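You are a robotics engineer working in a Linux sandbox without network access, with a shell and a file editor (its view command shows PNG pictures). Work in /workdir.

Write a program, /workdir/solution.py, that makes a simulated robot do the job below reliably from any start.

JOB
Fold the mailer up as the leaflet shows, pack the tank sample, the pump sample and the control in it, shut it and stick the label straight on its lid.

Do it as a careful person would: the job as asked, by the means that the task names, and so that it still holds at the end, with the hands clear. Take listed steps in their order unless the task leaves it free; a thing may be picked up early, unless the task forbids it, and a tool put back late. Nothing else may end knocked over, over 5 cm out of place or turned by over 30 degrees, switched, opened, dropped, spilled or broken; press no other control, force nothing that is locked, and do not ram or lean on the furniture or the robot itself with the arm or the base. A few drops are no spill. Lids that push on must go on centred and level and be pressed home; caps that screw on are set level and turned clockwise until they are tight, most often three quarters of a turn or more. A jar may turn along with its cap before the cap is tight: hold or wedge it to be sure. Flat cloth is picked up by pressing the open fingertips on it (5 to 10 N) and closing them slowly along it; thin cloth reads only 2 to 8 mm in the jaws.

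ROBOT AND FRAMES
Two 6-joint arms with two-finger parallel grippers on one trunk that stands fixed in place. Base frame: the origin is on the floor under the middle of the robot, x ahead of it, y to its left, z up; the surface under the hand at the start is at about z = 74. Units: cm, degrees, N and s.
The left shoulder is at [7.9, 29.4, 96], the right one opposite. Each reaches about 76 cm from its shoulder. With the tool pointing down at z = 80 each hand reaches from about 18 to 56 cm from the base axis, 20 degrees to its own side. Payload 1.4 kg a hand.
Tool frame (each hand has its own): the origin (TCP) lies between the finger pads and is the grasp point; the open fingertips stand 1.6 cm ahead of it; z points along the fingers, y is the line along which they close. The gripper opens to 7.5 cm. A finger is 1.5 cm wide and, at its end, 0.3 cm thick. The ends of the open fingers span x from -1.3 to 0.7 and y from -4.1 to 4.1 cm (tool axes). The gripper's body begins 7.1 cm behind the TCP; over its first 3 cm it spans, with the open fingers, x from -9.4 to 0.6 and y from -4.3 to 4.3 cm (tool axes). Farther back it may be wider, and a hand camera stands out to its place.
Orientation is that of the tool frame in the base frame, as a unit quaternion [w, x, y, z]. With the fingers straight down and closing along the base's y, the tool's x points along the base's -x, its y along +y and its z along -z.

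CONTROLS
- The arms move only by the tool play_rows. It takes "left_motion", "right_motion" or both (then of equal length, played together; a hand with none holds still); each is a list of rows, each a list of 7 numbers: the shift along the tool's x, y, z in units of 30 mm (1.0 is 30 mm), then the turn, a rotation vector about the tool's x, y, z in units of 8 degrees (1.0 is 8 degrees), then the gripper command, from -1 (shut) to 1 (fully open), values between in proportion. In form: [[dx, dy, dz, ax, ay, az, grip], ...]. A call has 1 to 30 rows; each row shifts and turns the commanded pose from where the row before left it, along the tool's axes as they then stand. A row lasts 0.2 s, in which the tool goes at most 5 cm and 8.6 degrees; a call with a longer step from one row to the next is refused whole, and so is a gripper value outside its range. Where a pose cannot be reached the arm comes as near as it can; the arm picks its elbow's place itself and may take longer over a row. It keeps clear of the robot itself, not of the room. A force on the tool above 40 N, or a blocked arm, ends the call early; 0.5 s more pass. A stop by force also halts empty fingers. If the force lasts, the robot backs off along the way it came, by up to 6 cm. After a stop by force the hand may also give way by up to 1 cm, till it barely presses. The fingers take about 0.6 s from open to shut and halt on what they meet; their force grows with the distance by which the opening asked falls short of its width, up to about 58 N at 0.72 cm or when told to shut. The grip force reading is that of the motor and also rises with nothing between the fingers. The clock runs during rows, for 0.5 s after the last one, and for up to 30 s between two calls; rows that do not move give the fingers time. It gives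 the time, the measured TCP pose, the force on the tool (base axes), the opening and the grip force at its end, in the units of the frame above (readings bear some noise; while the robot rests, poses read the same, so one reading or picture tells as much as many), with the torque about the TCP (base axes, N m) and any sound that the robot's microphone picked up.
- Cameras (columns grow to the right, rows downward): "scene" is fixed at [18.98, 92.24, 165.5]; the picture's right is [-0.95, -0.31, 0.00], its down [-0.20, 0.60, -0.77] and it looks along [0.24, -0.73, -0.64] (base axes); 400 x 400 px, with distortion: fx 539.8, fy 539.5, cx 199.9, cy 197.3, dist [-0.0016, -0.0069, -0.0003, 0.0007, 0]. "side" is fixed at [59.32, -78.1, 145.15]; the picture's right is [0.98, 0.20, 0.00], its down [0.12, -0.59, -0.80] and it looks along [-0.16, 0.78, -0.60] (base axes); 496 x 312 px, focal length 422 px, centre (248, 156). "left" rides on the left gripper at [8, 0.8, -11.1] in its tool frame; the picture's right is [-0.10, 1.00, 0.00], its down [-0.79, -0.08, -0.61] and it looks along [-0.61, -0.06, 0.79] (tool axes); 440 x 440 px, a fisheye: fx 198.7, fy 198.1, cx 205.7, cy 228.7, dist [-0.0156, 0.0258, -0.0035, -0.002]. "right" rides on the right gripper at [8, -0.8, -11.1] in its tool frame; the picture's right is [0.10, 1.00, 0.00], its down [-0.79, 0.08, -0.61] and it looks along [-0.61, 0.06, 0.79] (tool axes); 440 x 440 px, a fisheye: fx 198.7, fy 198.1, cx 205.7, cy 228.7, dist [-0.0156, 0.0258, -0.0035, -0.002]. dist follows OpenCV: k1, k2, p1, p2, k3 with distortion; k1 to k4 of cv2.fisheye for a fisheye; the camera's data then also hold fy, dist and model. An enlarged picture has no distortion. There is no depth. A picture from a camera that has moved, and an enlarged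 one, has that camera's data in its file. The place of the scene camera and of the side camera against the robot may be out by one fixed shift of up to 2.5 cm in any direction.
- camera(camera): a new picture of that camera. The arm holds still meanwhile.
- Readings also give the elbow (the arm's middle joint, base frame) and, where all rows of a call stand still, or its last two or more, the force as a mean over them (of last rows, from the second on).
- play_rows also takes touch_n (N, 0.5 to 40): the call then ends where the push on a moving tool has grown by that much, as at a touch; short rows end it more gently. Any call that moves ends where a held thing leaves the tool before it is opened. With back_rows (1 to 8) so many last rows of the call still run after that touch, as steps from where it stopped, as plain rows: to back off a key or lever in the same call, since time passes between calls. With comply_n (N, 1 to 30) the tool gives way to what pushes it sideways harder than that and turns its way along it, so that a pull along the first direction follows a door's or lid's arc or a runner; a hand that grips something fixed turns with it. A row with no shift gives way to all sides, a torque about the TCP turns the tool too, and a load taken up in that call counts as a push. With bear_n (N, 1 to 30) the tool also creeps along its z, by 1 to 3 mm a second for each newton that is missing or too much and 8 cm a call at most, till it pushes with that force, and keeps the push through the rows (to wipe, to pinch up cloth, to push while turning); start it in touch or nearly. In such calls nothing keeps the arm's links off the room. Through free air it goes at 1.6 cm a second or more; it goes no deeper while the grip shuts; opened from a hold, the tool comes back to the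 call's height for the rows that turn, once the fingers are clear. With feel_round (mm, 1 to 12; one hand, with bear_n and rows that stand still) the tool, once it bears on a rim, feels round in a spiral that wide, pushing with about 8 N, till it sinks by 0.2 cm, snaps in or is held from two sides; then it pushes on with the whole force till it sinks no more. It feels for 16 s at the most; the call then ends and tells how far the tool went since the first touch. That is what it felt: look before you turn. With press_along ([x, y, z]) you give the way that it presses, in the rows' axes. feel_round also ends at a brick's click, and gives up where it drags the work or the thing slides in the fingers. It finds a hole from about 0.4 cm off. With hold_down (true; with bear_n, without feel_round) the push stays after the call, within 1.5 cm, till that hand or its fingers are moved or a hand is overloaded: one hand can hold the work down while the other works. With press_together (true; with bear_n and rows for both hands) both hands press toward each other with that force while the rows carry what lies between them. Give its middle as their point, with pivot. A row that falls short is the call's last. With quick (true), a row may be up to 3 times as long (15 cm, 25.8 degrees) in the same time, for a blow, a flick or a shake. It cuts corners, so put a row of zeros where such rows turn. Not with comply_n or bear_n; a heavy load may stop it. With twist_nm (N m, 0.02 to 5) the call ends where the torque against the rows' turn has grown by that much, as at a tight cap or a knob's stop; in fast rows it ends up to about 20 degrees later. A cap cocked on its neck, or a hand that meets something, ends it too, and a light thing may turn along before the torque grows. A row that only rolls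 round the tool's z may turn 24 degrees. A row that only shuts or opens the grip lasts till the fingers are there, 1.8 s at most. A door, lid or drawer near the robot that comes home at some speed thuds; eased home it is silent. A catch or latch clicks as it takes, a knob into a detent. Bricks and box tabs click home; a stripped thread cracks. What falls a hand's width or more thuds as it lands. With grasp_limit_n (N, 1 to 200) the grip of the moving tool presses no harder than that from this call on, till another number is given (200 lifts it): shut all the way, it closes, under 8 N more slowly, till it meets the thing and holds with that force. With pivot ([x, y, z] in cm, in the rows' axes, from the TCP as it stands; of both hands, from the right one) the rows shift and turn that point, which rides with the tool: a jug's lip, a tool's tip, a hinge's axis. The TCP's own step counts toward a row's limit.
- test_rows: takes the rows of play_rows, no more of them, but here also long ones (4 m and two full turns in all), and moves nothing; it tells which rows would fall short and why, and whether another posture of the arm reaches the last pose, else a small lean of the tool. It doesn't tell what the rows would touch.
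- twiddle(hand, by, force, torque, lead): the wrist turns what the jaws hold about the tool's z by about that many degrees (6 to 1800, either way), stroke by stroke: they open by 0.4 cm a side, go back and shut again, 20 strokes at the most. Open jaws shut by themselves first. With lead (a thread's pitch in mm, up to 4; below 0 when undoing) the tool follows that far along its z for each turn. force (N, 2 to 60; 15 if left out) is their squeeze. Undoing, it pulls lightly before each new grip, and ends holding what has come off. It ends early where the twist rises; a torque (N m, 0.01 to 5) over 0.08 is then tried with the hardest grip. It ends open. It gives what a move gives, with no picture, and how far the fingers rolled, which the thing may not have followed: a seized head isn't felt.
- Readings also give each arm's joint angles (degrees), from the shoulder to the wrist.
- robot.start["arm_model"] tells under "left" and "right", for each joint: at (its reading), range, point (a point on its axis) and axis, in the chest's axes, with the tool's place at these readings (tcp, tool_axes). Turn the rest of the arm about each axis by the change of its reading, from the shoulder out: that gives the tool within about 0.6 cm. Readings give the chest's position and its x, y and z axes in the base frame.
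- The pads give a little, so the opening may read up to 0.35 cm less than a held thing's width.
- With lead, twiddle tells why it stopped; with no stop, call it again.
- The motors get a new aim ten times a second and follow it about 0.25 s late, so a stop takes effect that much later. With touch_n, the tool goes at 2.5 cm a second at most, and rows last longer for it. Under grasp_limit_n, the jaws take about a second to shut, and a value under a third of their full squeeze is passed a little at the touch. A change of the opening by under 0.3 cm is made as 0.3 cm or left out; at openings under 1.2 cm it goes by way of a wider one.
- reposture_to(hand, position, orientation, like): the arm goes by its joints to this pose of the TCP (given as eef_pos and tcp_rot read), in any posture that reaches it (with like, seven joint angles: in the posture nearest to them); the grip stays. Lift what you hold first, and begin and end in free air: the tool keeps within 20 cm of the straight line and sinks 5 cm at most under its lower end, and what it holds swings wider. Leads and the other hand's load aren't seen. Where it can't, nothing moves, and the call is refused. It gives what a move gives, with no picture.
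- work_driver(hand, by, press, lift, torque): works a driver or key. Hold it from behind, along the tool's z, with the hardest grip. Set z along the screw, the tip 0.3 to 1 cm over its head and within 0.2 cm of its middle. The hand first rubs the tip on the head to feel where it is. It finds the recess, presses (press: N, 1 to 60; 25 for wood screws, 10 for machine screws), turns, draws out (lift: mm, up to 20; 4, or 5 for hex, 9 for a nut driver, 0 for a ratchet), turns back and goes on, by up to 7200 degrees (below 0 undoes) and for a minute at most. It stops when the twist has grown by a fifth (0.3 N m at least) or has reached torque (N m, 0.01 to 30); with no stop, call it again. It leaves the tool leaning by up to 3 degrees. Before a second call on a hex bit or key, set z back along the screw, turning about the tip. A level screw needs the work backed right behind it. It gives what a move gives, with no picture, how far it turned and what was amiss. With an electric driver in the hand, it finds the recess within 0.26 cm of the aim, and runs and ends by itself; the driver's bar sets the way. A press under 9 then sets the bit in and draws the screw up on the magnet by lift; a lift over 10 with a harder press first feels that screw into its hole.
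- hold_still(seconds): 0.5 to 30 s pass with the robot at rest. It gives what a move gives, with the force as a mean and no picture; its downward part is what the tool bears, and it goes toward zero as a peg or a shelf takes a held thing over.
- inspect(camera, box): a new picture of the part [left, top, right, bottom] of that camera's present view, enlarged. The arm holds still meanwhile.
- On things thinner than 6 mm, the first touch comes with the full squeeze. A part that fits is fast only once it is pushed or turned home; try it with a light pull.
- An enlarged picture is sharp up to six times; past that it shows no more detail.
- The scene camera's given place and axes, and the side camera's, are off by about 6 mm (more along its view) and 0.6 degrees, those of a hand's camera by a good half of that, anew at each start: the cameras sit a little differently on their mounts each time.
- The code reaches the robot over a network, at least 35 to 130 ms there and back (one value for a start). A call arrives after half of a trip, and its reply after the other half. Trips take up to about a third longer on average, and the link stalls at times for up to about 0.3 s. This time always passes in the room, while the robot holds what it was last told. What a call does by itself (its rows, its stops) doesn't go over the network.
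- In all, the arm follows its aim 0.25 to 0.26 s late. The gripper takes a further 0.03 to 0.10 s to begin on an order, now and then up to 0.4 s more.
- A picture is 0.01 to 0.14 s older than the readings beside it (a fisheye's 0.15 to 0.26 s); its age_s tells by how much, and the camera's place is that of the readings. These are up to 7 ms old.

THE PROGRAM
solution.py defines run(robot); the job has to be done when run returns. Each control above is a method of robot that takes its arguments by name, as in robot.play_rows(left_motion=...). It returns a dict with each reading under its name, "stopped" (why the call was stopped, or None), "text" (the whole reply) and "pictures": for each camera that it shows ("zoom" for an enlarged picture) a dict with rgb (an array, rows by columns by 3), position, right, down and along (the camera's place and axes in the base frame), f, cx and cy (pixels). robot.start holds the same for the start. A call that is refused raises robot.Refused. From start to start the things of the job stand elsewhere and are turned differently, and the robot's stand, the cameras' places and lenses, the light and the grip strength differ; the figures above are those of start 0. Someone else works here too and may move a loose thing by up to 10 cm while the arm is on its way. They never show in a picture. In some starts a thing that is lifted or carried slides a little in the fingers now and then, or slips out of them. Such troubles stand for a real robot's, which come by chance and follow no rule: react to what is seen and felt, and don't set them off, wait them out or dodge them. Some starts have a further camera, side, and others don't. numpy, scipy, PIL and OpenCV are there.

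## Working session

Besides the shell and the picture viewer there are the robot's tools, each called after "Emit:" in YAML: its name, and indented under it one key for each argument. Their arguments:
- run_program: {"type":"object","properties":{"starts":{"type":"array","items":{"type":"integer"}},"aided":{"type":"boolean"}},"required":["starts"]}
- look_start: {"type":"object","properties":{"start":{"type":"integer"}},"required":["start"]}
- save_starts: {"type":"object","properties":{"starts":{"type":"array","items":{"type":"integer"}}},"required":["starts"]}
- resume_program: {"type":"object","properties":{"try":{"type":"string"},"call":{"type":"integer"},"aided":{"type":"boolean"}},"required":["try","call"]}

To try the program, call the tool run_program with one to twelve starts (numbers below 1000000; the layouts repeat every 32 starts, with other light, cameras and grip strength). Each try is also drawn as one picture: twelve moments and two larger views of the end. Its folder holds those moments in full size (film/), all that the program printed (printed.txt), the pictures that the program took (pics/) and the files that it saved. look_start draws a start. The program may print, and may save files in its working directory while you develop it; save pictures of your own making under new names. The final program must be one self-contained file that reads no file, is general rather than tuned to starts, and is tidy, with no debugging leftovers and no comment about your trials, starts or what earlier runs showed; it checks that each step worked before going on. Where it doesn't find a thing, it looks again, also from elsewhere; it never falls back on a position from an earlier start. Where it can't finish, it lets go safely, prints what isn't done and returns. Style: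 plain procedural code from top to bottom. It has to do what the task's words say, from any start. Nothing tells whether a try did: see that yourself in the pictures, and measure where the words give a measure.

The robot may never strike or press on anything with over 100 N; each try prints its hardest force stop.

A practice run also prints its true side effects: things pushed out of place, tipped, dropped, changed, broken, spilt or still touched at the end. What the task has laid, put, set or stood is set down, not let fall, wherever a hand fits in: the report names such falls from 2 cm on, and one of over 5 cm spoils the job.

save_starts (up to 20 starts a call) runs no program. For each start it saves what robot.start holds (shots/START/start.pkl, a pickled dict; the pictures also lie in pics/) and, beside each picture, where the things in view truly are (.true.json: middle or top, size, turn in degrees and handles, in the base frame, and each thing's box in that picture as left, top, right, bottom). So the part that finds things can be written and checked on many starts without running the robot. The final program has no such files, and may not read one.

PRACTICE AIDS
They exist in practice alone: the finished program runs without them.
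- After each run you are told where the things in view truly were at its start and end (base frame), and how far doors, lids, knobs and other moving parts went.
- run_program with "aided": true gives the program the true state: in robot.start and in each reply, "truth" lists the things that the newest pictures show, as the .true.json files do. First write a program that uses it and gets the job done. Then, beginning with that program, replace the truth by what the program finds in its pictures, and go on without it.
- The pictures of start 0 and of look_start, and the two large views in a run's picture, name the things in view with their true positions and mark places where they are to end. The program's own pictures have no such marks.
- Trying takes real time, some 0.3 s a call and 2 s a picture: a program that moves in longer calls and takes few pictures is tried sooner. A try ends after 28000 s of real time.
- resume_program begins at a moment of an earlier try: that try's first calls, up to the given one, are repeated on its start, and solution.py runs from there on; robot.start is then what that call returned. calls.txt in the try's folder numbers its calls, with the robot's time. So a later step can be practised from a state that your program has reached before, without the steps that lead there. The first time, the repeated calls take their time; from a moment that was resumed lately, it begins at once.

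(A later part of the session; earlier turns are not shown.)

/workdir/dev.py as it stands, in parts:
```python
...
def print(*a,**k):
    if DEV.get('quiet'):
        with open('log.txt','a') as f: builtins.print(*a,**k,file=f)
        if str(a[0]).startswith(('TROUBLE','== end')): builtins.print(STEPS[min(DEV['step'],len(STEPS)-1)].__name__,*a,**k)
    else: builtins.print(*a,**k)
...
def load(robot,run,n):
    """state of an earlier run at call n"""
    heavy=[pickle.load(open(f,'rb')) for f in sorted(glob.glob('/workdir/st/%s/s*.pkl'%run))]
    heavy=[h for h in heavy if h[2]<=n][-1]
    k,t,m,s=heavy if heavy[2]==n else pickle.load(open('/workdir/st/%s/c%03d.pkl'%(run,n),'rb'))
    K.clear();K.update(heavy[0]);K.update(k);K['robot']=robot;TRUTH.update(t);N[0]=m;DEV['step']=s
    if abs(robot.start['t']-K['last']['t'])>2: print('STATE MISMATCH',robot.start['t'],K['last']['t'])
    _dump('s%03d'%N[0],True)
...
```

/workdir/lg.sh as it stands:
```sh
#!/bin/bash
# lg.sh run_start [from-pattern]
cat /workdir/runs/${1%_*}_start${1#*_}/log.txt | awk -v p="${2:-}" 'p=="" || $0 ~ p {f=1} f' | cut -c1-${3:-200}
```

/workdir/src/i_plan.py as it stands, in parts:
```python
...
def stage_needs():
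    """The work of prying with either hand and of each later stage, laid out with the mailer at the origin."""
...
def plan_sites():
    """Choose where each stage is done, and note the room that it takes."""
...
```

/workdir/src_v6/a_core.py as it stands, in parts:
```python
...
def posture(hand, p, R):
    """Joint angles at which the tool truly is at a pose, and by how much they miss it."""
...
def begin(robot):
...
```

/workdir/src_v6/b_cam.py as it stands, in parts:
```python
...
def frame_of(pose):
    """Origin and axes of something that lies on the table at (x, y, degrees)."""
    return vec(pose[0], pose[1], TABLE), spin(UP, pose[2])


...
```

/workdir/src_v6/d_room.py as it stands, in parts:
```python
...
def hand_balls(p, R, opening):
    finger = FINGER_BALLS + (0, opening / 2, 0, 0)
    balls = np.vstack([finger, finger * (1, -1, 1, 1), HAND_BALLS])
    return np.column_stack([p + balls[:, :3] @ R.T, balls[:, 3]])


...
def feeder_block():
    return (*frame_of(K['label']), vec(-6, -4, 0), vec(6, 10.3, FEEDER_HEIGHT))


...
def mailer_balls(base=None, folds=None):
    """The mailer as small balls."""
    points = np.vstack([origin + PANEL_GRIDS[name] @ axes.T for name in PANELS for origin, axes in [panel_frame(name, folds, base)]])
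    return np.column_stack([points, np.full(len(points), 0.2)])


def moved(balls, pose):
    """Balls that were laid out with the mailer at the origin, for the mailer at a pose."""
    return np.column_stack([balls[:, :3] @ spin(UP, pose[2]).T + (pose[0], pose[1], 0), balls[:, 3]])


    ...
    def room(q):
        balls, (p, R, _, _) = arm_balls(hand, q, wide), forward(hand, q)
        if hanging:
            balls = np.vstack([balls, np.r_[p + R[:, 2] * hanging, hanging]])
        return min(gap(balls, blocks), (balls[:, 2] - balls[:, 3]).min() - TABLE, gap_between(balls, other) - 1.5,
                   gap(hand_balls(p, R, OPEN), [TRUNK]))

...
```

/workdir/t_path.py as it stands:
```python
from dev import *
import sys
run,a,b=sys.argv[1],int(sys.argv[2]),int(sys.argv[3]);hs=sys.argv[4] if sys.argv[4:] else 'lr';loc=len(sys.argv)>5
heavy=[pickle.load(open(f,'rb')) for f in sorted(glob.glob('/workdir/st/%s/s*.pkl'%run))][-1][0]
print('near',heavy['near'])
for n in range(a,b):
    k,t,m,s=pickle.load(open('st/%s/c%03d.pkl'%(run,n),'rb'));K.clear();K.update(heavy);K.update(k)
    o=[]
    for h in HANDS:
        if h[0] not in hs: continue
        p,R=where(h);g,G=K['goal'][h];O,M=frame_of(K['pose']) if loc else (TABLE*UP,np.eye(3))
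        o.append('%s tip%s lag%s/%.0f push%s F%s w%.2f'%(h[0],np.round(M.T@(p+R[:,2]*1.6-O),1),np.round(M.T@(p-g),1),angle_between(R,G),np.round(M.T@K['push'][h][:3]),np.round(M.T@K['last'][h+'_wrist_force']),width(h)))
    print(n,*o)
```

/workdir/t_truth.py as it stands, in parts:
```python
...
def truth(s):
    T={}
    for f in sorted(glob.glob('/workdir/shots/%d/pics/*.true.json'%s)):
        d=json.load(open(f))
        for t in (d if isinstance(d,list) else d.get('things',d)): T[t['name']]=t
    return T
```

View /workdir/v/a.png

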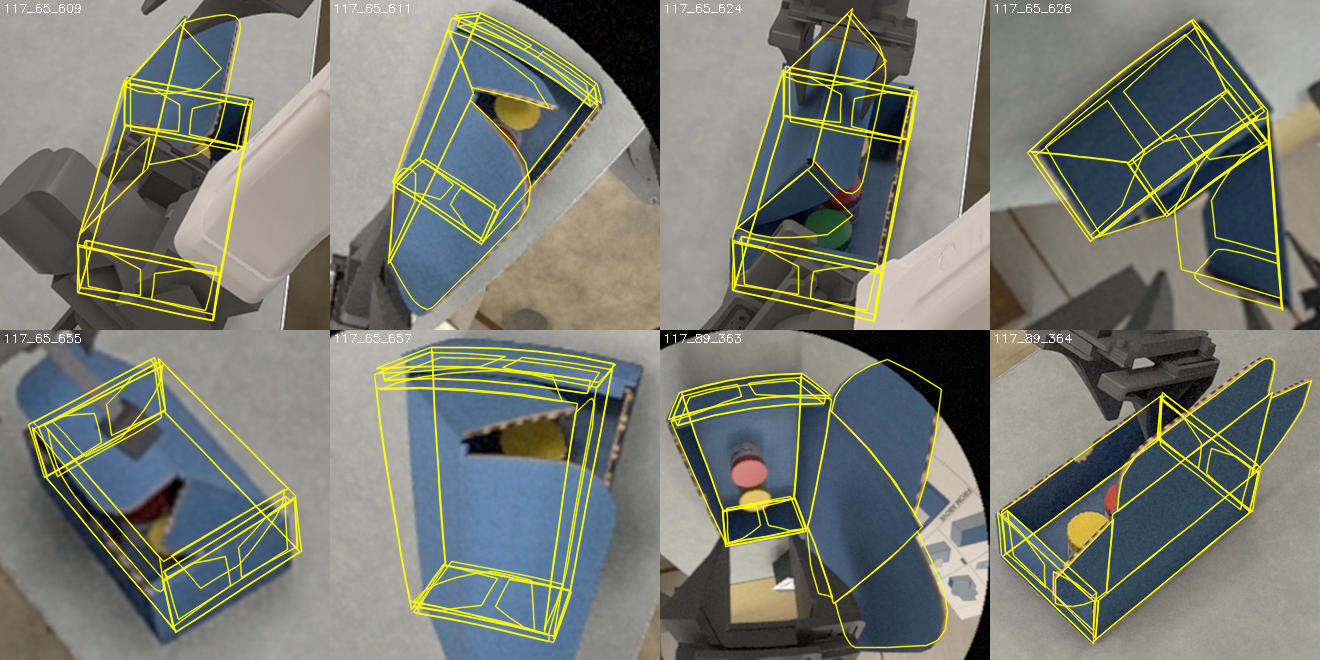

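```bash
cd /workdir; for s in 67 68 69 70 72 73 81; do echo "-- $s"; ./lg.sh 117_$s '== 11' 150 | sed -n '2,9p' | grep -B9 -m1 '== 12' | grep -v '== 12'; done
```

```text
-- 67
   #533 [41.2 -0.6 -91] err [0.2 0.1 -0.6]   ~bk=89(88) ~lid=-2(-0) Rwing=86
   #557 [41.5 -1.4 -94] err [0 0.3 0] q83/74  lid=1 tuck=29(43) Lwing=172
   #561 [41.4 -1.4 -95] err [0 0.1 1.1]   lid=25(31) tuck=29(26)
   #575 [41.5 -1.4 -95] err [0.2 0 -0.4]   lid=27(32) tuck=116 Lwing=114
   ! 581 stopped in row 2 (right hand): the held thing left the tool; the commanded pose is now the measured one
   ! 597 left hand out of reach, approached as far as the arm can: row 4 (row 4: joint 4 at its end (1 is at the shoulder); short by 2.1 cm and 0.0 de
   #602 [42.1 -1.4 -94] err [0.2 0.1 -1.3]   lid=92(104) tuck=88(90) Lwing=103(90) ~Rwing=89
-- 68
   #481 [41 -0.3 -90] err [0 -0.1 -0.6]   ~bk=90(89) ~lid=-1(-0) Rwing=91
   #506 [41.2 -0.6 -91] err [0 0.1 -0.6]   tuck=30(31) Lwing=172
   #510 [41.2 -0.7 -92] err [-0.1 0.1 0.4]   lid=26(30) tuck=30(30)
   #524 [41.5 -0.7 -91] err [0 -0.1 -1.4]   lid=28(28) tuck=114 Lwing=103
   #548 [41.8 -0.8 -90] err [-0.1 0 0]   lid=92(90) tuck=88(90) Lwing=103(90)
-- 69
   #394 [39.7 -1 -97] err [0.3 -0.2 0.7]   ~bk=89(89) ~lid=-1(-1) Rwing=86
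   ! 399 left hand out of reach, approached as far as the arm can: row 5 (row 5: joint 4 at its end (1 is at the shoulder); short by 0.4 cm and 2.0 de
   #420 [39.7 -1.9 -98] err [0.2 0.1 -0.1]   tuck=29(28) Lwing=172
   #424 [39.7 -1.9 -99] err [0.2 0.1 1]   lid=25(29) tuck=29(28)
   #437 [39.9 -2.1 -99] err [0.2 0.1 0.1]   lid=28(30) tuck=113 Lwing=103
   ! 457 left hand out of reach, approached as far as the arm can: row 4 (row 4: joint 4 at its end (1 is at the shoulder); short by 2.1 cm and 0.0 de
   #462 [40.2 -2.1 -97] err [0.4 0.1 -1.3] q88/74  lid=92(93) tuck=88(90) Lwing=103(90) ~Rwing=89
-- 70
   #412 [40.6 -0.1 -89] err [0.2 -0.2 -0.2]   ~bk=90(88) ~lid=-2(1) Rwing=88
   #437 [41 -0.4 -89] err [0 0.1 -0.6]   tuck=30(30) Lwing=172
   #441 [41.1 -0.5 -90] err [0 0.1 0.4]   lid=25(32) tuck=30(23)
   #455 [41.2 -0.6 -90] err [0 0 -0.3]   lid=28(32) tuck=120 Lwing=132
   #478 [41.3 -0.5 -89] err [0 0 -0.2]   lid=91(90) tuck=88(90) Lwing=158(90)
-- 72
   #534 [39.1 -0.3 -91] err [0.2 0 -0.3] q87/71  ~bk=89(89) ~lid=-1(-1) Rwing=89
   #558 [39.4 -0.9 -93] err [0.2 0.2 -0.7] q77/73  tuck=28(30) Lwing=172
   #562 [39.4 -0.9 -94] err [0.1 0.2 0.2]   lid=26(29) tuck=28(32)
   #576 [39.7 -1 -94] err [0.2 0.1 0.1]   lid=29(31) tuck=116 Lwing=103
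   #601 [40.2 -1 -93] err [0 0.1 -0.5]   lid=92(90) tuck=88(90) Lwing=103(90)
-- 73
   #423 [40.5 -0.6 -90] err [0.1 0 0.2]   ~bk=90(90) ~lid=-2(-2) Rwing=92
   #448 [40.2 -1.4 -92] err [0.1 0.2 0.3]   tuck=29(35) Lwing=172
   #452 [40.3 -1.5 -92] err [-0.1 0.2 0.3]   lid=27(30) tuck=29(27)
   #467 [40.3 -1.6 -92] err [0 0.1 0]   lid=30(26) tuck=115 Lwing=103
   #490 [40.2 -2 -92] err [0 0.1 0]   lid=92(89) tuck=88(90) Lwing=103(90)
-- 81
   #484 [41 -0.1 -91] err [0.1 0 -0.1]   ~bk=89(89) ~lid=-2(0) Rwing=88
   #509 [41.1 -0.6 -92] err [0 0.1 -0.1]   tuck=30(32) Lwing=172
   #513 [41.2 -0.9 -92] err [0 0.1 -0.4]   lid=24(29) tuck=30(35)
   #527 [41.4 -1 -92] err [0 0 -0.2]   lid=27(31) tuck=116 Lwing=103
   ! 540 stopped in row 2 (right hand): the held thing left the tool; the commanded pose is now the measured one
   #554 [41.6 -1.3 -91] err [0 0 -0.7]   lid=92(108) tuck=88(90) Lwing=103(90)
```

```bash
cd /workdir; ./lg.sh 117_85 '== 1' 190 | grep -E '^   w|TROUBLE|== |!' | head -30;  ./lg.sh 117_85 '== 3' 190 | sed -n 1,26p; echo; ./lg.sh 117_87 '== 1' 190 | grep -E '^   w'; ./lg.sh 117_87 '== 4' 200 | head -24
```

```text
== 1 find_things call 35 t=62 wall=142
   w[40.5 8 -85] p[36 8 -80] r[39 10 -100] l[40.5 0 -95] l[40.5 0 -90]
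== 2 lift_front_wall call 41 t=68 wall=184
== 3 raise_back_wall call 271 t=465 wall=955
TROUBLE 285 raise_back_wall the left hand missed the back wall
== 4 stand_front_wall call 316 t=560 wall=1169
== 5 fold_right_ears call 340 t=591 wall=1263
== 6 fold_right_side call 372 t=657 wall=1479
   ! 374 left hand out of reach, approached as far as the arm can: row 4 (row 4: joint 6 at its end (1 is at the shoulder); short by 0.7 cm and 1.0 degrees)
   ! 377 left hand out of reach, approached as far as the arm can: row 2 (row 2: joint 6 at its end (1 is at the shoulder); short by 1.0 cm and 2.0 degrees)
TROUBLE 390 fold_right_side the right side wall did not click home
   ! 397 left hand out of reach, approached as far as the arm can: row 1 (row 1: joint 6 at its end (1 is at the shoulder); short by 3.2 cm and 1.0 degrees)
   ! 417 left hand out of reach, approached as far as the arm can: row 5 (row 5: joint 6 at its end (1 is at the shoulder); short by 1.5 cm and 2.0 degrees)
   ! 420 left hand out of reach, approached as far as the arm can: row 1 (row 1: joint 6 at its end (1 is at the shoulder); short by 0.5 cm and 1.0 degrees)
TROUBLE 433 fold_right_side the right side wall did not click home
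   ! 440 left hand out of reach, approached as far as the arm can: row 1 (row 1: joint 6 at its end (1 is at the shoulder); short by 3.2 cm and 1.0 degrees)
   ! 460 left hand out of reach, approached as far as the arm can: row 5 (row 5: joint 6 at its end (1 is at the shoulder); short by 0.7 cm and 2.0 degrees)
   ! 463 left hand out of reach, approached as far as the arm can: row 1 (row 1: joint 6 at its end (1 is at the shoulder); short by 0.7 cm and 1.0 degrees)
TROUBLE 476 fold_right_side the right side wall did not click home
   ! 483 left hand out of reach, approached as far as the arm can: row 1 (row 1: joint 6 at its end (1 is at the shoulder); short by 3.1 cm and 0.0 degrees)
== 3 raise_back_wall call 271 t=465 wall=955
   #276 [37.5 8.5 -69] err [0.1 0.1 -0.1]   ~fr=59(60) ~bk=-0(0)
TROUBLE 285 raise_back_wall the left hand missed the back wall
   #299 [39.7 8.9 -58] err [0 0 -0.8]   ~fr=59(60) ~bk=-0(0)
   #316 [41.3 7.3 -86] err [0 0.1 0.2]   fr=58(59) bk=89 lid=0(1) ~Rtop=10
== 4 stand_front_wall call 316 t=560 wall=1169
   #322 [39.5 10.2 -100] err [0.1 0.2 -0.1]  
   #340 [39.8 10 -98] err [0.1 0.2 -0.7]   fr=86(87) LfrE=-9(-9) RfrE=-9(-8)
== 5 fold_right_ears call 340 t=591 wall=1263
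   #358 [39.7 10.1 -98] err [0.2 0.1 -0.7]   RbkE=82(87) Rtop=1
   #372 [39.7 10.2 -99] err [0.1 0.4 0.2]   ~RfrE=98(85)
== 6 fold_right_side call 372 t=657 wall=1479
   ! 374 left hand out of reach, approached as far as the arm can: row 4 (row 4: joint 6 at its end (1 is at the shoulder); short by 0.7 cm and 1.0 degrees)
   ! 377 left hand out of reach, approached as far as the arm can: row 2 (row 2: joint 6 at its end (1 is at the shoulder); short by 1.0 cm and 2.0 degrees)
TROUBLE 390 fold_right_side the right side wall did not click home
   ! 397 left hand out of reach, approached as far as the arm can: row 1 (row 1: joint 6 at its end (1 is at the shoulder); short by 3.2 cm and 1.0 degrees)
   #402 [37.6 10.6 -89] err [0 0 0.3]   fr=85(85) ~bk=71(70) ~RfrE=83 ~Router=1(-1) ~Rtop=1(2) ~Rinner=1(3)
   #405 [37.6 10.6 -89] err [0 0.1 0.2]   ~bk=71(70)
   #415 [39.2 9.8 -100] err [0.1 0.2 -0.5]   bk=86
   ! 417 left hand out of reach, approached as far as the arm can: row 5 (row 5: joint 6 at its end (1 is at the shoulder); short by 1.5 cm and 2.0 degrees)
   ! 420 left hand out of reach, approached as far as the arm can: row 1 (row 1: joint 6 at its end (1 is at the shoulder); short by 0.5 cm and 1.0 degrees)
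TROUBLE 433 fold_right_side the right side wall did not click home
   ! 440 left hand out of reach, approached as far as the arm can: row 1 (row 1: joint 6 at its end (1 is at the shoulder); short by 3.2 cm and 1.0 degrees)
   #445 [36.8 10.1 -88] err [0.1 0.1 -0.5]   fr=84(84) ~bk=68(68) ~Router=1(-0) ~Rtop=1(1) ~Rinner=1(1)
   #448 [36.8 10.1 -88] err [0.1 0.1 -0.5]   ~bk=68(68)
   #458 [39.1 9.6 -100] err [0.1 0.1 -0.5]   bk=86

   w[40.5 12 -80] p[36 12 -75] r[36 10 -85] l[42 2 -95] l[40.5 0 -85]
== 4 stand_front_wall call 177 t=280 wall=699
   #183 [34.9 10.1 -84] err [0.1 -0.1 -0.9]  
   #201 [35.5 9.8 -82] err [0.1 0 -0.7]   fr=87(88) LfrE=-11(-11) RfrE=-11(-10)
== 5 fold_right_ears call 201 t=310 wall=783
   #219 [34.1 10.8 -89] err [0.2 0 -0.8] q93/70  LbkE=7 Lwing=3 RbkE=36(87) Rtop=1 Rwing=9
   #233 [34.4 10.4 -87] err [0.1 0.2 -0.5]   LbkE=4 ~RfrE=113(85)
== 6 fold_right_side call 233 t=372 wall=979
   ! 240 stopped in row 10 (right hand): the force on the tool passed its limit at 41 N (the readings are from after the stop); the commanded pose is now the measured one
TROUBLE 242 fold_right_side the right hand was stopped (stopped in row 10 (right hand): the force on the tool passed its limit at 41 N (th
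   #254 [34.3 10.2 -83] err [0.2 0 -0.4]   ~fr=85(84) ~bk=71(73) ~LbkE=1 Lwing=1 ~RfrE=88 ~Router=6(6) Rtop=52(16) Rinner=12(22)
   #258 [34.3 10.2 -83] err [0.2 -0.1 -0.4] q93/74  ~bk=71(73)
   ! 270 F [17 36]
   ! 271 stopped in row 12 (right hand): the force on the tool passed its limit at 44 N (the readings are from after the stop); the commanded pose is now the measured one
TROUBLE 273 fold_right_side the right hand was stopped (stopped in row 12 (right hand): the force on the tool passed its limit at 44 N (th
   #285 [34.3 9.8 -78] err [0.2 0.2 -0.9] q93/74  ~fr=84(84) ~bk=71(73) ~Router=0(5) Rtop=52(17) Rinner=19(22)
   #289 [34.3 9.8 -78] err [0.2 0.1 -0.9] q93/73  ~bk=71(73)
   #300 [34.4 9.3 -85] err [0.2 0.2 -0.4] q91/73  bk=85
TROUBLE 315 fold_right_side the right side wall did not click home
   #324 [33.5 9.3 -84] err [1.1 0.2 -1.4]   fr=87 bk=71 Rtop=40 Rinner=14
    fail
```

```bash
cd /workdir; cat dry.py | head -80; cat t_site3.py | head -30; cat t_truth.py
```

```text
# kinematic dry run of the whole job with vision replaced by the truth
import sys,glob,pickle,time
G={}
for f in sorted(glob.glob('/workdir/src/*.py')): exec(compile(open(f).read(),f,'exec'),G)
globals().update({k:v for k,v in G.items() if not k.startswith('__')})
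from t_truth import truth
np.set_printoptions(precision=1,suppress=True,linewidth=200,formatter={'float':lambda x:'%g'%round(x+0.0,1)})
import os,traceback;NOSIDE=os.environ.get('NOSIDE')
class Fake:
    class Refused(Exception): pass
    def __init__(s,start):
        s.start=start;s.r={k:v for k,v in start.items() if k!='pictures'};s.r['t']=0;s.cmd={};s.log={};s.step='';s.calls=0;s.why={};s.pics=0
    def note(s,k,v,tag=''):
        d=s.log.setdefault(s.step,{})
        if v<d.get(k,99):
            d[k]=v
            if v<3: s.why[s.step,k]=tag+'/'.join('%s%d'%(f.name[:9],f.lineno) for f in traceback.extract_stack()[3:] if '/src/' in f.filename and f.name not in('call','play','follow','move','shift'))[-20:]
    def setp(s,h,p,R,w=None):
        q,miss=inverse(h,p,R,reading(h)[2]);s.cmd[h]=(p,R)
        if miss>0.9 and os.environ.get('V') and 'v' not in s.log:
            s.log['v']={};print('MISS',h,p,np.degrees(reading(h)[2]),np.degrees(q),[(f.name,f.lineno) for f in traceback.extract_stack()[2:-4]])
        lim=K['arm'][h]['range'];s.note('slack',-10*miss if miss>0.9 else np.degrees(np.minimum(q-lim[:,0],lim[:,1]-q)).min(),'%s%d:'%(h[0],np.minimum(q-lim[:,0],lim[:,1]-q).argmin()))
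        x,y,z,ww=Rotation.from_matrix(R).as_quat();a=np.zeros(7);a[JOINTS]=np.degrees(q)
        s.r.update({h+'_eef_pos':p,h+'_tcp_rot':[ww,x,y,z],h+'_joint angles':a});K['last']=s.r
        if w is not None: s.r[h+'_width']=max(w,3.5 if s.step in('x',) or K.get('jarmode') else 0.5)
    def play_rows(s,**a):
        s.calls+=1;n=len(a.get('left_motion') or a.get('right_motion'));s.r['t']+=0.2*n+0.7
        for i in range(n):
            for h in HANDS:
                if h+'_motion' in a:
                    r=np.array(a[h+'_motion'][i]);p,R=s.cmd.get(h) or reading(h)[:2]
                    s.setp(h,p+R@r[:3]*3,R@turn(np.radians(r[3:6]*8)),(r[6]+1)/2*7.5)
            if i%2==0 or i==n-1:
                B={h:arm_balls(h,reading(h)[2],width(h)) for h in HANDS}
                for h in HANDS:
                    if K['label'] is not None and s.step!='stick_label': s.note('feeder',gap(B[h],[feeder_block()]))
                    if K['jars'] and not K.get('jarmode'): s.note('jars',gap(B[h],[jar_block(j) for j in K['jars'].values()]))
                    s.note('trunk',gap(hand_balls(*reading(h)[:2],OPEN),[TRUNK]))
                if K['label'] is not None and s.step in('raise_back_wall',) and width('right')<1 and K['way_down']:
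                    p_,R_=where('right');g=wall_grip(68,(np.zeros(3),np.eye(3)));A_=R_@g[1].T;s.note('feeder',gap(mailer_balls((p_-A_@g[0],A_)),[feeder_block()]),'card')
                s.note('arms',gap_between(*B.values()))
        return dict(s.r,stopped=None,text='heard click' if a.get('grasp_limit_n')==30 else '')
    def reposture_to(s,**a): return dict(s.r,stopped=None,text='')
def dry(n,verbose=True):
    st=pickle.load(open(f'/workdir/shots/{n}/start.pkl','rb'));T=truth(n);rb=Fake(st);begin(rb);K['last']=rb.r
    P=vec(*T['mailer']['centre'][:2],T['mailer']['yaw']);K['pose']=P
    def pics(k): rb.pics+=k
    def fake_refit(*a,**k):
        pts=mailer_balls()[:,:3];s=sum(showing(pts).values())
        if a and s<0.7: peek(a[0]);s=sum(showing(pts).values());rb.peeks+=1
        for n_ in set(k)-{'others'}: K['folds'].setdefault(n_.replace('_',' '),0)
        rb.note('shown',s);pics(len(showing(pts)))
    rb.peeks=0
    if NOSIDE: del K['fixed']['side']
    G.update(look=lambda *a:pics(1),fixed_views=lambda *a:[pics(2)],refit=fake_refit,
      find_jar=lambda v,name,near=None,*a:(vec(*T[name]['centre'][:2]) if near is None else near[:2]),find_label=lambda *a:vec(*T['label']['centre'][:2],T['label']['yaw']),measure_label_grip=lambda g:g,label_on_lid=lambda:np.zeros(3))
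    x,y=np.mgrid[0:100:0.5,-60:70:0.5];edge={**dict.fromkeys((3,4,11,20,30,31),35),13:32,**dict.fromkeys((1,8,15,16,19),30),**dict.fromkeys((17,18,22,25,27,28),20)}.get(n,25)
    ymax=max(37,max(T[j]['centre'][1] for j in JARS)+4)
    if 'white lead' in T: ymax=min(c[1] for c in T['white lead']['corners'])
    G['bare_table']=lambda v:cv2.distanceTransform(np.uint8((x>edge)&(x<edge+43+10*(y>24))&(y<ymax-3*(x>edge+30))),cv2.DIST_L2,3)/2
    G['table_edge']=lambda v:edge
    moves=[]
    for nm in('clear_jars','pack_jar'):
        def wrapd(f):
            def g(*a):
                K['jarmode']=True
                try: return f(*a)
                finally: K['jarmode']=False
            return g
        G[nm]=wrapd(globals()[nm])
    G['carry_jar']=lambda a,b,*r:(moves.append('%s%s'%(K['load'][0],a[-1])) if rb.step!='pack_jars' else 0,carry_jar(a,b,*r))[1]
    G['drag_blank']=lambda p:(drag_blank(p),moves.append('drag%s'%K['pose']))[0]
    sq=[]
    G['print']=lambda *a:len(a)>2 and sq.append('%s:%s%s'%(rb.step[:12],a[1][0],a[2]))
    K['swing']={h:best_swing(h) for h in HANDS};play({h:way_out(h) for h in HANDS});t0=time.time()
    try:
        for step in STEPS[1:]:
            rb.step=step.__name__;step()
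    except Trouble as e: print('  TROUBLE',rb.step,e)
    print(n,' '.join('%s%s'%(k[0],v) for k,v in list(K.get('sites',{}).items())[:3]),best_prying(K['sites']['pry'])[1][0],len(moves),'t=%d'%rb.r['t'])
from t_site import *
D=pickle.load(open('sites.pkl','rb'))
for s in range(32):
    t=truth(s)['label'];K['label']=vec(*t['centre'][:2],t['yaw']);fb=[feeder_block()];row=[]
    for n in D:
        best=max(((min(sl,10,4*min(gap(B,fb),gap(M,fb)))-0.03*abs(p[2]+90)-0.05*abs(p[1])-0.3*abs(p[0]-40),p,sl,gap(B,fb),gap(M,fb)) for p,sl,B,M in D[n]),key=lambda b:b[0])
        row.append('%s %-14s s%2.0f h%4.1f m%4.1f'%(n,best[1],*best[2:]))
    print('%2d'%s,'|'.join(row))
import json,glob
def truth(s):
    T={}
    for f in sorted(glob.glob('/workdir/shots/%d/pics/*.true.json'%s)):
        d=json.load(open(f))
        for t in (d if isinstance(d,list) else d.get('things',d)): T[t['name']]=t
    return T
```

```bash
cd /workdir; cat > t_merit.py <<'E'
from dev import *
from t_truth import truth
import sys
class F:
    def __init__(s,st): s.start=st
EDGE={**dict.fromkeys((3,4,11,20,30,31),35),13:32,**dict.fromkeys((1,8,15,16,19),30),**dict.fromkeys((17,18,22,25,27,28),20)}
def setup(n):
    st=pickle.load(open(f'/workdir/shots/{n}/start.pkl','rb'));T=truth(n);begin(F(st))
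    K['pose']=vec(*T['mailer']['centre'][:2],T['mailer']['yaw']);K['label']=vec(*T['label']['centre'][:2],T['label']['yaw'])
    K['near']=EDGE.get(n,25);K['far']=max(mailer_balls()[:,0].max()+1,K['near']+38,62)
def limit(w,site):
    o,A=frame_of(site);out=[]
    for k,(h,(p,R,_)) in enumerate(w['stops']):
        q,miss=posture(h,o+A@(p-TABLE*UP),A@R);lim=K['arm'][h]['range'];room=np.degrees(np.minimum(q-lim[:,0],lim[:,1]-q))-[0,0,12,0,8,0]
        out.append((room.min() if miss<0.1 else -10*miss,'%s%d.j%d'%(h[0],k,room.argmin())))
    out.sort()
    return '%.0f:%s %.0f:%s f%.1f t%.1f'%(*out[0],*out[1],gap(moved(w['balls'],site),[feeder_block()]),gap(moved(w['bulk'],site),[TRUNK]))
if __name__=='__main__':
  for n in map(int,sys.argv[1:]):
    setup(n);plan_sites();pr,needs=stage_needs()
    print(n,K['near'],np.round(K['label']),' | '.join('%s%s %s'%(k[0],K['sites'][k],limit(needs[k],K['sites'][k])) for k in needs),flush=True)
E
time (OMP_NUM_THREADS=1 python3 t_merit.py 0 5 9 14 17 18 19 21 > d1.txt & OMP_NUM_THREADS=1 python3 t_merit.py 22 23 24 25 27 28 31 3 > d2.txt; wait); cat d1.txt d2.txt
```

```text
0 25 [56 -28 -85] w[40.5 0 -90] 14:l4.j4 14:l1.j4 f4.1 t7.9 | r[37.5 2 -80] 9:r9.j2 10:r11.j5 f2.2 t1.3 | l[40.5 -2 -95] 12:l9.j2 14:l3.j2 f9.3 t6.9 | l[40.5 0 -90] 12:l9.j4 20:r4.j4 f4.9 t10.6
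5 25 [56 -17 -91] w[39 0 -95] 13:l4.j4 15:l1.j4 f2.0 t5.9 | r[37.5 12 -70] 7:l17.j4 8:r11.j5 f1.5 t1.9 | l[40.5 -2 -95] 12:l9.j2 14:l3.j2 f7.1 t6.9 | l[40.5 0 -90] 12:l9.j4 20:r4.j4 f4.4 t10.6
9 25 [43 -28 -58] w[40.5 4 -90] 13:l4.j4 15:l8.j4 f1.8 t7.9 | r[36 14 -75] 5:l20.j5 7:l17.j4 f0.7 t0.3 | l[40.5 -2 -95] 12:l9.j2 14:l3.j2 f3.7 t6.9 | l[40.5 0 -90] 12:l9.j4 20:r4.j4 f4.8 t10.6
14 25 [38 -28 -77] w[40.5 4 -90] 13:l4.j4 15:l8.j4 f1.8 t7.9 | r[36 14 -70] 6:l17.j4 11:r11.j5 f0.7 t0.7 | l[40.5 -2 -95] 12:l9.j2 14:l3.j2 f4.7 t6.9 | l[40.5 0 -90] 12:l9.j4 20:r4.j4 f5.5 t10.6
17 20 [33 -34 -91] w[39 0 -90] 14:l4.j4 14:l1.j4 f4.2 t6.5 | r[42 4 -80] 8:r11.j5 9:l17.j4 f1.3 t5.6 | l[40.5 -2 -95] 12:l9.j2 14:l3.j2 f12.7 t6.9 | l[40.5 0 -90] 12:l9.j4 20:r4.j4 f10.0 t10.6
18 20 [50 -21 -106] w[37.5 6 -90] 13:l2.j2 13:l1.j3 f2.7 t5.1 | r[39 10 -85] 6:l17.j4 7:l20.j5 f1.0 t2.4 | l[40.5 -2 -95] 12:l9.j2 14:l3.j2 f2.2 t6.9 | l[40.5 0 -90] 12:l9.j4 20:r4.j4 f1.9 t10.6
19 30 [44 -22 -102] w[39 10 -85] 10:l1.j3 13:l2.j2 f2.2 t7.1 | r[37.5 8 -90] 5:l20.j5 7:l17.j4 f-0.2 t0.5 | l[42 -2 -90] 12:l9.j2 15:l3.j2 f2.0 t7.2 | l[40.5 0 -90] 12:l9.j4 20:r4.j4 f3.7 t10.6
21 25 [41 -24 -76] w[40.5 8 -85] 13:l4.j4 15:l2.j2 f1.9 t8.6 | r[39 10 -100] 0:l17.j5 0:l19.j5 f-0.0 t1.6 | l[40.5 0 -95] 10:l9.j2 12:l3.j2 f3.3 t6.9 | l[40.5 0 -90] 12:l9.j4 20:r4.j4 f3.4 t10.6
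22 20 [47 -24 -87] w[39 6 -90] 12:l1.j3 13:l4.j4 f3.5 t6.5 | r[39 8 -90] 6:l20.j5 7:l17.j4 f1.4 t2.0 | l[40.5 -2 -95] 12:l9.j2 14:l3.j2 f3.3 t6.9 | l[40.5 0 -90] 12:l9.j4 20:r4.j4 f4.8 t10.6
23 25 [44 -21 -87] w[40.5 12 -80] 11:l2.j2 13:l1.j3 f3.3 t9.3 | r[36 10 -85] 5:l20.j5 7:l17.j4 f-0.2 t-0.6 | l[42 0 -90] 10:l9.j2 13:l3.j2 f1.6 t7.2 | l[40.5 0 -90] 12:l9.j4 20:r4.j4 f1.7 t10.6
24 25 [52 -18 -122] w[39 6 -85] 11:l2.j2 13:l4.j4 f1.8 t7.1 | r[37.5 12 -80] 6:l17.j4 7:l20.j5 f0.7 t1.3 | l[40.5 -2 -95] 12:l9.j2 14:l3.j2 f3.4 t6.9 | l[40.5 0 -90] 12:l9.j4 20:r4.j4 f3.7 t10.6
25 20 [44 -27 -123] w[39 2 -85] 12:l2.j2 14:l1.j4 f2.0 t7.1 | r[37.5 6 -90] 6:l17.j4 9:r9.j2 f0.6 t0.5 | l[40.5 -2 -95] 12:l9.j2 14:l3.j2 f5.0 t6.9 | l[40.5 0 -90] 12:l9.j4 20:r4.j4 f5.3 t10.6
27 20 [34 -24 -105] w[42 4 -80] 14:l1.j4 14:l2.j2 f1.7 t10.8 | r[40.5 12 -75] 6:l17.j4 8:r0.j2 f0.9 t4.4 | l[40.5 -2 -95] 12:l9.j2 14:l3.j2 f4.6 t6.9 | l[40.5 0 -90] 12:l9.j4 20:r4.j4 f6.3 t10.6
28 20 [43 -28 -81] w[39 2 -95] 12:l1.j3 13:l4.j4 f1.6 t5.9 | r[39 14 -75] 6:l17.j4 9:l20.j5 f1.1 t3.0 | l[40.5 -2 -95] 12:l9.j2 14:l3.j2 f5.9 t6.9 | l[40.5 0 -90] 12:l9.j4 20:r4.j4 f4.8 t10.6
31 35 [63 -11 -101] w[41 0 -90] 14:l4.j4 14:l1.j4 f2.2 t8.4 | r[42.5 -4 -90] 9:r9.j2 9:l17.j4 f3.4 t5.5 | l[41 -2 -90] 10:l9.j2 13:l3.j2 f11.2 t6.2 | l[41 0 -90] 12:l9.j4 20:r4.j4 f6.1 t11.1
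3 35 [57 -26 -109] w[41 0 -90] 14:l4.j4 14:l1.j4 f4.2 t8.4 | r[41 4 -80] 9:r11.j5 9:l17.j4 f1.6 t4.7 | l[41 -2 -90] 10:l9.j2 13:l3.j2 f9.5 t6.2 | l[41 0 -90] 12:l9.j4 20:r4.j4 f4.8 t11.1
real	1m29.355s
user	2m39.060s
sys	0m0.150s
```

```bash
cd /workdir; cat > t_m2.py <<'E'
from t_merit import *
for n in (9,19,21,23,24):
    setup(n);pr,needs=stage_needs();w=needs['right']
    site=vec(*{9:(36,14,-75),19:(37.5,8,-90),21:(39,10,-100),23:(36,10,-85),24:(37.5,12,-80)}[n])
    print(n,'card %.1f'%gap(moved(w['card'],site),[feeder_block()]),' '.join('%d:%.1f'%(k,gap(moved(hand_balls(*s),site),[feeder_block()])) for k,(h,s) in enumerate(w['stops']) if h=='right'))
    print('   trunk',' '.join('%d:%.1f'%(k,gap(moved(hand_balls(*s[:2],OPEN),site),[TRUNK])) for k,(h,s) in enumerate(w['stops'])))
setup(21)
for y in (8,12,16):
  for x in (37,40,43):
    print(x,y,' | '.join('%d %s'%(yaw,limit(w,vec(x,y,yaw))[:21]) for yaw in (-100,-90,-80,-70)))
E
OMP_NUM_THREADS=1 python3 t_m2.py
```

```text
9 card 12.4 0:10.3 1:8.4 2:14.8 3:10.1 4:8.1 5:7.0 6:8.1 7:10.2 8:9.7 9:8.9 10:15.9 11:17.7 12:0.7 13:7.3 14:14.8 15:23.7 16:23.5
   trunk 0:20.9 1:17.1 2:8.2 3:5.2 4:8.0 5:10.2 6:11.6 7:11.3 8:21.3 9:5.0 10:9.3 11:8.5 12:13.8 13:11.1 14:6.8 15:5.4 16:0.3 17:15.0 18:14.1 19:13.3 20:12.6
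19 card 2.7 0:2.0 1:0.2 2:5.0 3:10.9 4:8.1 5:5.4 6:4.3 7:5.7 8:0.8 9:11.6 10:11.1 11:9.8 12:-0.2 13:2.1 14:5.6 15:13.8 16:19.9
   trunk 0:17.3 1:13.1 2:6.9 3:3.5 4:6.1 5:8.0 6:9.7 7:9.1 8:17.1 9:2.7 10:7.9 11:7.6 12:6.8 13:6.9 14:4.9 15:4.6 16:0.5 17:20.1 18:19.2 19:19.3 20:19.5
21 card 6.0 0:0.4 1:0.9 2:9.0 3:10.4 4:7.5 5:4.9 6:4.4 7:6.4 8:0.5 9:10.9 10:12.6 11:12.7 12:-0.0 13:3.8 14:9.5 15:18.0 16:21.6
   trunk 0:15.4 1:11.2 2:7.0 3:2.7 4:5.1 5:7.1 6:8.8 7:8.5 8:14.9 9:1.6 10:7.6 11:7.9 12:3.2 13:5.0 14:4.6 15:5.0 16:1.7 17:24.1 18:23.1 19:23.8 20:24.6
23 card 4.0 0:2.6 1:1.5 2:6.5 3:9.7 4:7.1 5:4.4 6:3.0 7:4.3 8:1.4 9:10.7 10:10.4 11:10.8 12:-0.2 13:2.0 14:6.7 15:15.0 16:19.2
   trunk 0:17.5 1:13.4 2:6.2 3:3.0 4:5.6 5:7.7 6:9.4 7:8.8 8:17.5 9:2.5 10:7.4 11:6.9 12:8.1 13:7.3 14:4.4 15:3.7 16:-0.6 17:17.5 18:16.5 19:16.3 20:16.1
24 card 6.3 0:2.3 1:1.0 2:9.2 3:13.0 4:10.1 5:7.9 6:7.9 7:9.8 8:1.3 9:13.0 10:15.4 11:12.7 12:0.7 13:4.8 14:10.0 15:17.8 16:25.0
   trunk 0:20.7 1:16.8 2:8.7 3:5.5 4:8.2 5:10.4 6:12.0 7:11.5 8:20.9 9:5.2 10:10.0 11:9.1 12:12.3 13:10.6 14:7.0 15:6.0 16:1.3 17:17.6 18:16.8 19:16.2 20:15.8
37 8 -100 0:l17.j5 0:l20.j5 f-1 | -90 4:l20.j5 7:l17.j4 f-1 | -80 6:l17.j4 15:r9.j2 f-2 | -70 4:r11.j5 10:l17.j4 f-
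40 8 -100 0:l17.j5 0:l20.j5 f-1 | -90 6:l20.j5 7:l17.j4 f-1 | -80 6:l17.j4 14:r11.j5 f- | -70 -0:r0.j2 -0:r8.j2 f-2
43 8 -100 0:l17.j3 0:l20.j3 f-1 | -90 7:l17.j4 7:l20.j5 f-2 | -80 7:l17.j4 11:r11.j5 f- | -70 -0:r8.j2 -0:r0.j2 f-2
37 12 -100 0:l17.j5 0:l18.j5 f1. | -90 0:l17.j5 0:l20.j5 f-1 | -80 6:l20.j5 6:l17.j4 f-1 | -70 7:l17.j4 8:r11.j5 f-1
40 12 -100 0:l17.j5 0:l18.j5 f-0 | -90 0:l17.j5 0:l20.j5 f-1 | -80 6:l17.j4 9:l20.j5 f-1 | -70 -0:r0.j2 -0:r8.j2 f-1
43 12 -100 0:l17.j3 0:l19.j5 f-1 | -90 0:l17.j5 0:l20.j5 f-1 | -80 6:l17.j4 12:l20.j5 f- | -70 -0:r8.j2 -0:r1.j2 f-1
37 16 -100 0:l17.j5 0:l18.j5 f2. | -90 0:l17.j5 0:l19.j5 f0. | -80 0:l17.j5 0:l20.j5 f-0 | -70 -0:r8.j2 -0:r0.j2 f-0
40 16 -100 0:l17.j3 0:l18.j5 f1. | -90 0:l17.j5 0:l19.j5 f-0 | -80 0:l20.j5 2:l17.j5 f-0 | -70 -0:r8.j2 -0:r0.j2 f-0
43 16 -100 0:l17.j3 0:l18.j5 f1. | -90 0:l17.j5 0:l19.j5 f-0 | -80 -0:r0.j2 -0:r8.j2 f-0 | -70 -0:r0.j2 -0:r8.j2 f1.
```

```bash
cd /workdir; python3 t_path.py 117_87 201 218 lr loc | cut -c1-200;  python3 t_path.py 117_67 300 325 r loc | cut -c1-200 | head -30; ./lg.sh 117_67 '== 5' 150 | head -3
```

```text
near 26.25
201 l tip[-8.1 5.3 4.5] lag[-0.2 -0.1 -0.5]/1 push[0 0 -10] F[-2 0 7] w0.25 r tip[2.8 -10.5 10.6] lag[-0.2 0.2 -0.2]/0 push[0 0 0] F[-1 0 0] w0.00
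202 l tip[-8.1 5.3 4.5] lag[-0.2 -0.1 -0.5]/1 push[0 0 -10] F[0 1 6] w0.25 r tip[14.6 7.9 6.2] lag[0 0.2 0.4]/1 push[0 0 0] F[0 3 2] w0.00
203 l tip[-8.1 5.3 4.5] lag[-0.2 -0.1 -0.5]/1 push[0 0 -10] F[0 0 7] w0.25 r tip[11.2 8.2 2.5] lag[0.1 -0.1 0.2]/0 push[0 0 0] F[3 -9 3] w0.00
204 l tip[-8.1 5.3 4.5] lag[-0.2 -0.1 -0.5]/1 push[0 -1 -10] F[-3 3 8] w0.25 r tip[11.9 6.9 1.8] lag[0 0.1 -0.5]/1 push[-1 1 -1] F[0 3 -1] w0.00
205 l tip[-8.1 5.4 4.5] lag[-0.2 0 -0.4]/1 push[0 0 -10] F[-2 4 7] w0.25 r tip[12.1 5.6 2.4] lag[-0.1 0.2 0]/0 push[0 -1 2] F[-1 4 -1] w0.00
206 l tip[-8.1 5.3 4.5] lag[-0.2 -0.1 -0.5]/1 push[0 1 -10] F[0 -1 6] w0.25 r tip[12.1 4.4 2.7] lag[0.1 0.2 0.2]/1 push[0 -1 2] F[1 5 0] w0.00
207 l tip[-8.1 5.3 4.5] lag[-0.2 -0.1 -0.5]/1 push[1 1 -10] F[-3 1 7] w0.25 r tip[11.6 3.6 2.6] lag[0.1 0.5 0.1]/1 push[-1 -1 1] F[1 8 -4] w0.00
208 l tip[-8.1 5.3 4.5] lag[-0.2 -0.1 -0.4]/1 push[1 1 -10] F[-3 2 9] w0.25 r tip[10.7 2.8 2.5] lag[0.1 0.5 0]/1 push[-2 -2 1] F[2 4 -2] w0.00
209 l tip[-8.1 5.3 4.5] lag[-0.2 -0.1 -0.4]/1 push[1 1 -10] F[-3 1 8] w0.25 r tip[9.7 2.5 2.6] lag[0.2 0.8 0.1]/2 push[-3 -2 2] F[3 3 -1] w0.00
210 l tip[-8.1 5.3 4.5] lag[-0.2 -0.1 -0.4]/1 push[2 2 -10] F[-1 -1 8] w0.27 r tip[8.7 2.5 2.6] lag[0.5 0.8 0.1]/2 push[-4 -3 3] F[5 4 1] w0.00
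211 l tip[-8.6 5.4 4.5] lag[-0.7 0 -0.4]/2 push[3 1 -10] F[-7 -1 9] w0.27 r tip[8 2.9 2.8] lag[0.9 1 0.3]/3 push[-7 -2 3] F[11 0 2] w0.00
212 l tip[-8.7 5.5 4.5] lag[-0.8 0.1 -0.4]/2 push[4 0 -10] F[-10 1 8] w0.25 r tip[7.7 4.2 2.8] lag[1.6 1.7 0.3]/4 push[-8 1 -1] F[17 -6 4] w0.00
213 l tip[-8.8 5.5 4.5] lag[-0.9 0.1 -0.4]/2 push[4 0 -10] F[-9 1 7] w0.25 r tip[7.6 4.5 2.8] lag[1.9 1.5 0.3]/5 push[-8 1 -2] F[16 -5 7] w0.00
214 l tip[-8.8 5.5 4.5] lag[-0.9 0.1 -0.4]/2 push[4 0 -10] F[-9 0 8] w0.25 r tip[7.6 4.5 2.8] lag[1.9 1.5 0.3]/5 push[-8 1 -2] F[15 -3 6] w0.00
215 l tip[-8.6 5.3 4.4] lag[-0.6 -0.1 -0.5]/2 push[0 0 -10] F[-3 0 8] w0.27 r tip[10.8 2.4 2.6] lag[0 0.1 0.1]/1 push[0 0 0] F[0 1 0] w0.00
216 l tip[-8.5 5.3 4.5] lag[-0.6 -0.1 -0.4]/2 push[0 0 -10] F[-2 0 9] w0.27 r tip[15.5 0.7 7.1] lag[-0.1 0.2 -0.2]/0 push[0 0 0] F[-1 3 0] w0.00
217 l tip[-8.5 5.3 4.5] lag[-0.6 -0.1 -0.4]/2 push[0 0 -10] F[-2 0 9] w0.27 r tip[15.5 0.7 7.1] lag[-0.1 0.2 -0.2]/0 push[0 0 0] F[-1 3 0] w0.00
near 35.25
300 r tip[3.6 -9.9 10.7] lag[0 0.1 -0.1]/0 push[0 0 0] F[4 -1 -1] w0.00
301 r tip[2.8 -10.6 10.7] lag[0 0.1 -0.1]/0 push[0 0 0] F[4 -1 -1] w0.00
302 r tip[14.6 7.9 6.2] lag[0 0.2 0.4]/1 push[0 0 0] F[0 4 0] w0.00
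303 r tip[11.2 8.1 2.4] lag[0.2 -0.1 0.1]/0 push[0 0 0] F[1 -3 2] w0.00
304 r tip[11.9 7.1 2] lag[-0.1 0.2 -0.3]/1 push[-1 1 -1] F[-1 2 0] w0.00
305 r tip[12.2 5.6 2.3] lag[0 0.2 -0.1]/0 push[0 0 1] F[0 2 0] w0.00
306 r tip[12.2 4.3 2.5] lag[0.1 0.1 0]/0 push[0 -2 2] F[1 3 -2] w0.00
307 r tip[11.7 3.5 2.5] lag[0.2 0.4 0.1]/1 push[-1 -2 1] F[2 4 -2] w0.00
308 r tip[10.6 3 2.6] lag[0 0.7 0.1]/1 push[-3 -1 1] F[0 4 2] w0.00
309 r tip[9.4 2.2 2.7] lag[-0.1 0.5 0.2]/1 push[-3 -3 2] F[2 3 -1] w0.00
310 r tip[7.5 1.3 2.8] lag[-0.7 -0.3 0.3]/1 push[-3 -4 2] F[2 2 -3] w0.00
311 r tip[7.3 2 2.7] lag[0.3 0.1 0.2]/1 push[-2 -3 2] F[3 3 -1] w0.00
312 r tip[6.9 3.3 2.4] lag[0.8 0.8 -0.1]/3 push[-4 0 -1] F[6 0 3] w0.00
313 r tip[6.2 3.7 2.6] lag[0.5 0.7 0.1]/2 push[-6 -1 -2] F[10 -4 2] w0.00
314 r tip[6.2 3.7 2.6] lag[0.5 0.8 0.2]/2 push[-6 -1 -2] F[8 -2 0] w0.00
315 r tip[10.7 2.5 2.6] lag[-0.1 0.1 0.1]/0 push[0 0 0] F[0 -2 1] w0.00
316 r tip[15.4 0.8 7.4] lag[-0.1 0.3 0.1]/1 push[0 0 0] F[-1 2 0] w0.00
317 r tip[15.4 0.8 7.4] lag[-0.1 0.3 0.1]/1 push[0 0 0] F[-1 2 0] w0.00
318 r tip[15.4 0.8 7.4] lag[-0.1 0.3 0.1]/1 push[0 0 0] F[-1 2 0] w0.00
319 r tip[16.1 0.6 7.4] lag[-0.1 0.3 0.1]/1 push[0 0 0] F[-1 2 0] w0.00
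320 r tip[11.7 -5.7 8.2] lag[0 0 0.1]/0 push[0 0 0] F[4 -3 -1] w3.50
321 r tip[11.6 -5.5 4.4] lag[-0.2 0 0.3]/0 push[0 0 0] F[3 -3 1] w3.50
322 r tip[11.8 -5.4 3.1] lag[0 0 0]/0 push[0 0 0] F[0 1 1] w0.19
323 r tip[10.7 -2.9 3.1] lag[0.1 -0.1 -0.1]/1 push[0 0 0] F[-1 1 0] w0.19
324 r tip[11.6 -4.3 7.7] lag[0.1 0 -0.4]/0 push[0 0 0] F[2 -1 -2] w3.00
== 5 fold_right_ears call 301 t=464 wall=1066
   #319 [41.5 5.8 -92] err [0.3 0.1 -0.3]   ~RbkE=81(87) Rtop=1 Rwing=4
   #333 [41.5 5.7 -92] err [0.1 0.2 -0.5]   ~RfrE=103(85)
```

```bash
cd /workdir; ls views | grep -E '117_87_2[123]|117_67_3[13]' | tr '\n' ' '; RAW=1 AT=11,2,2,8 python3 showv.py 4 330 117_87_217 117_87_218 117_87_219 117_87_233 117_67_317 117_67_318 117_67_319 117_67_333
```

```text
117_67_317_scene.pkl 117_67_318_side.pkl 117_67_319_right.pkl 117_67_331_scene.pkl 117_67_332_side.pkl 117_67_333_right.pkl 117_87_217_scene.pkl 117_87_218_side.pkl 117_87_219_right.pkl 117_87_231_scene.pkl 117_87_232_side.pkl 117_87_233_right.pkl 
```

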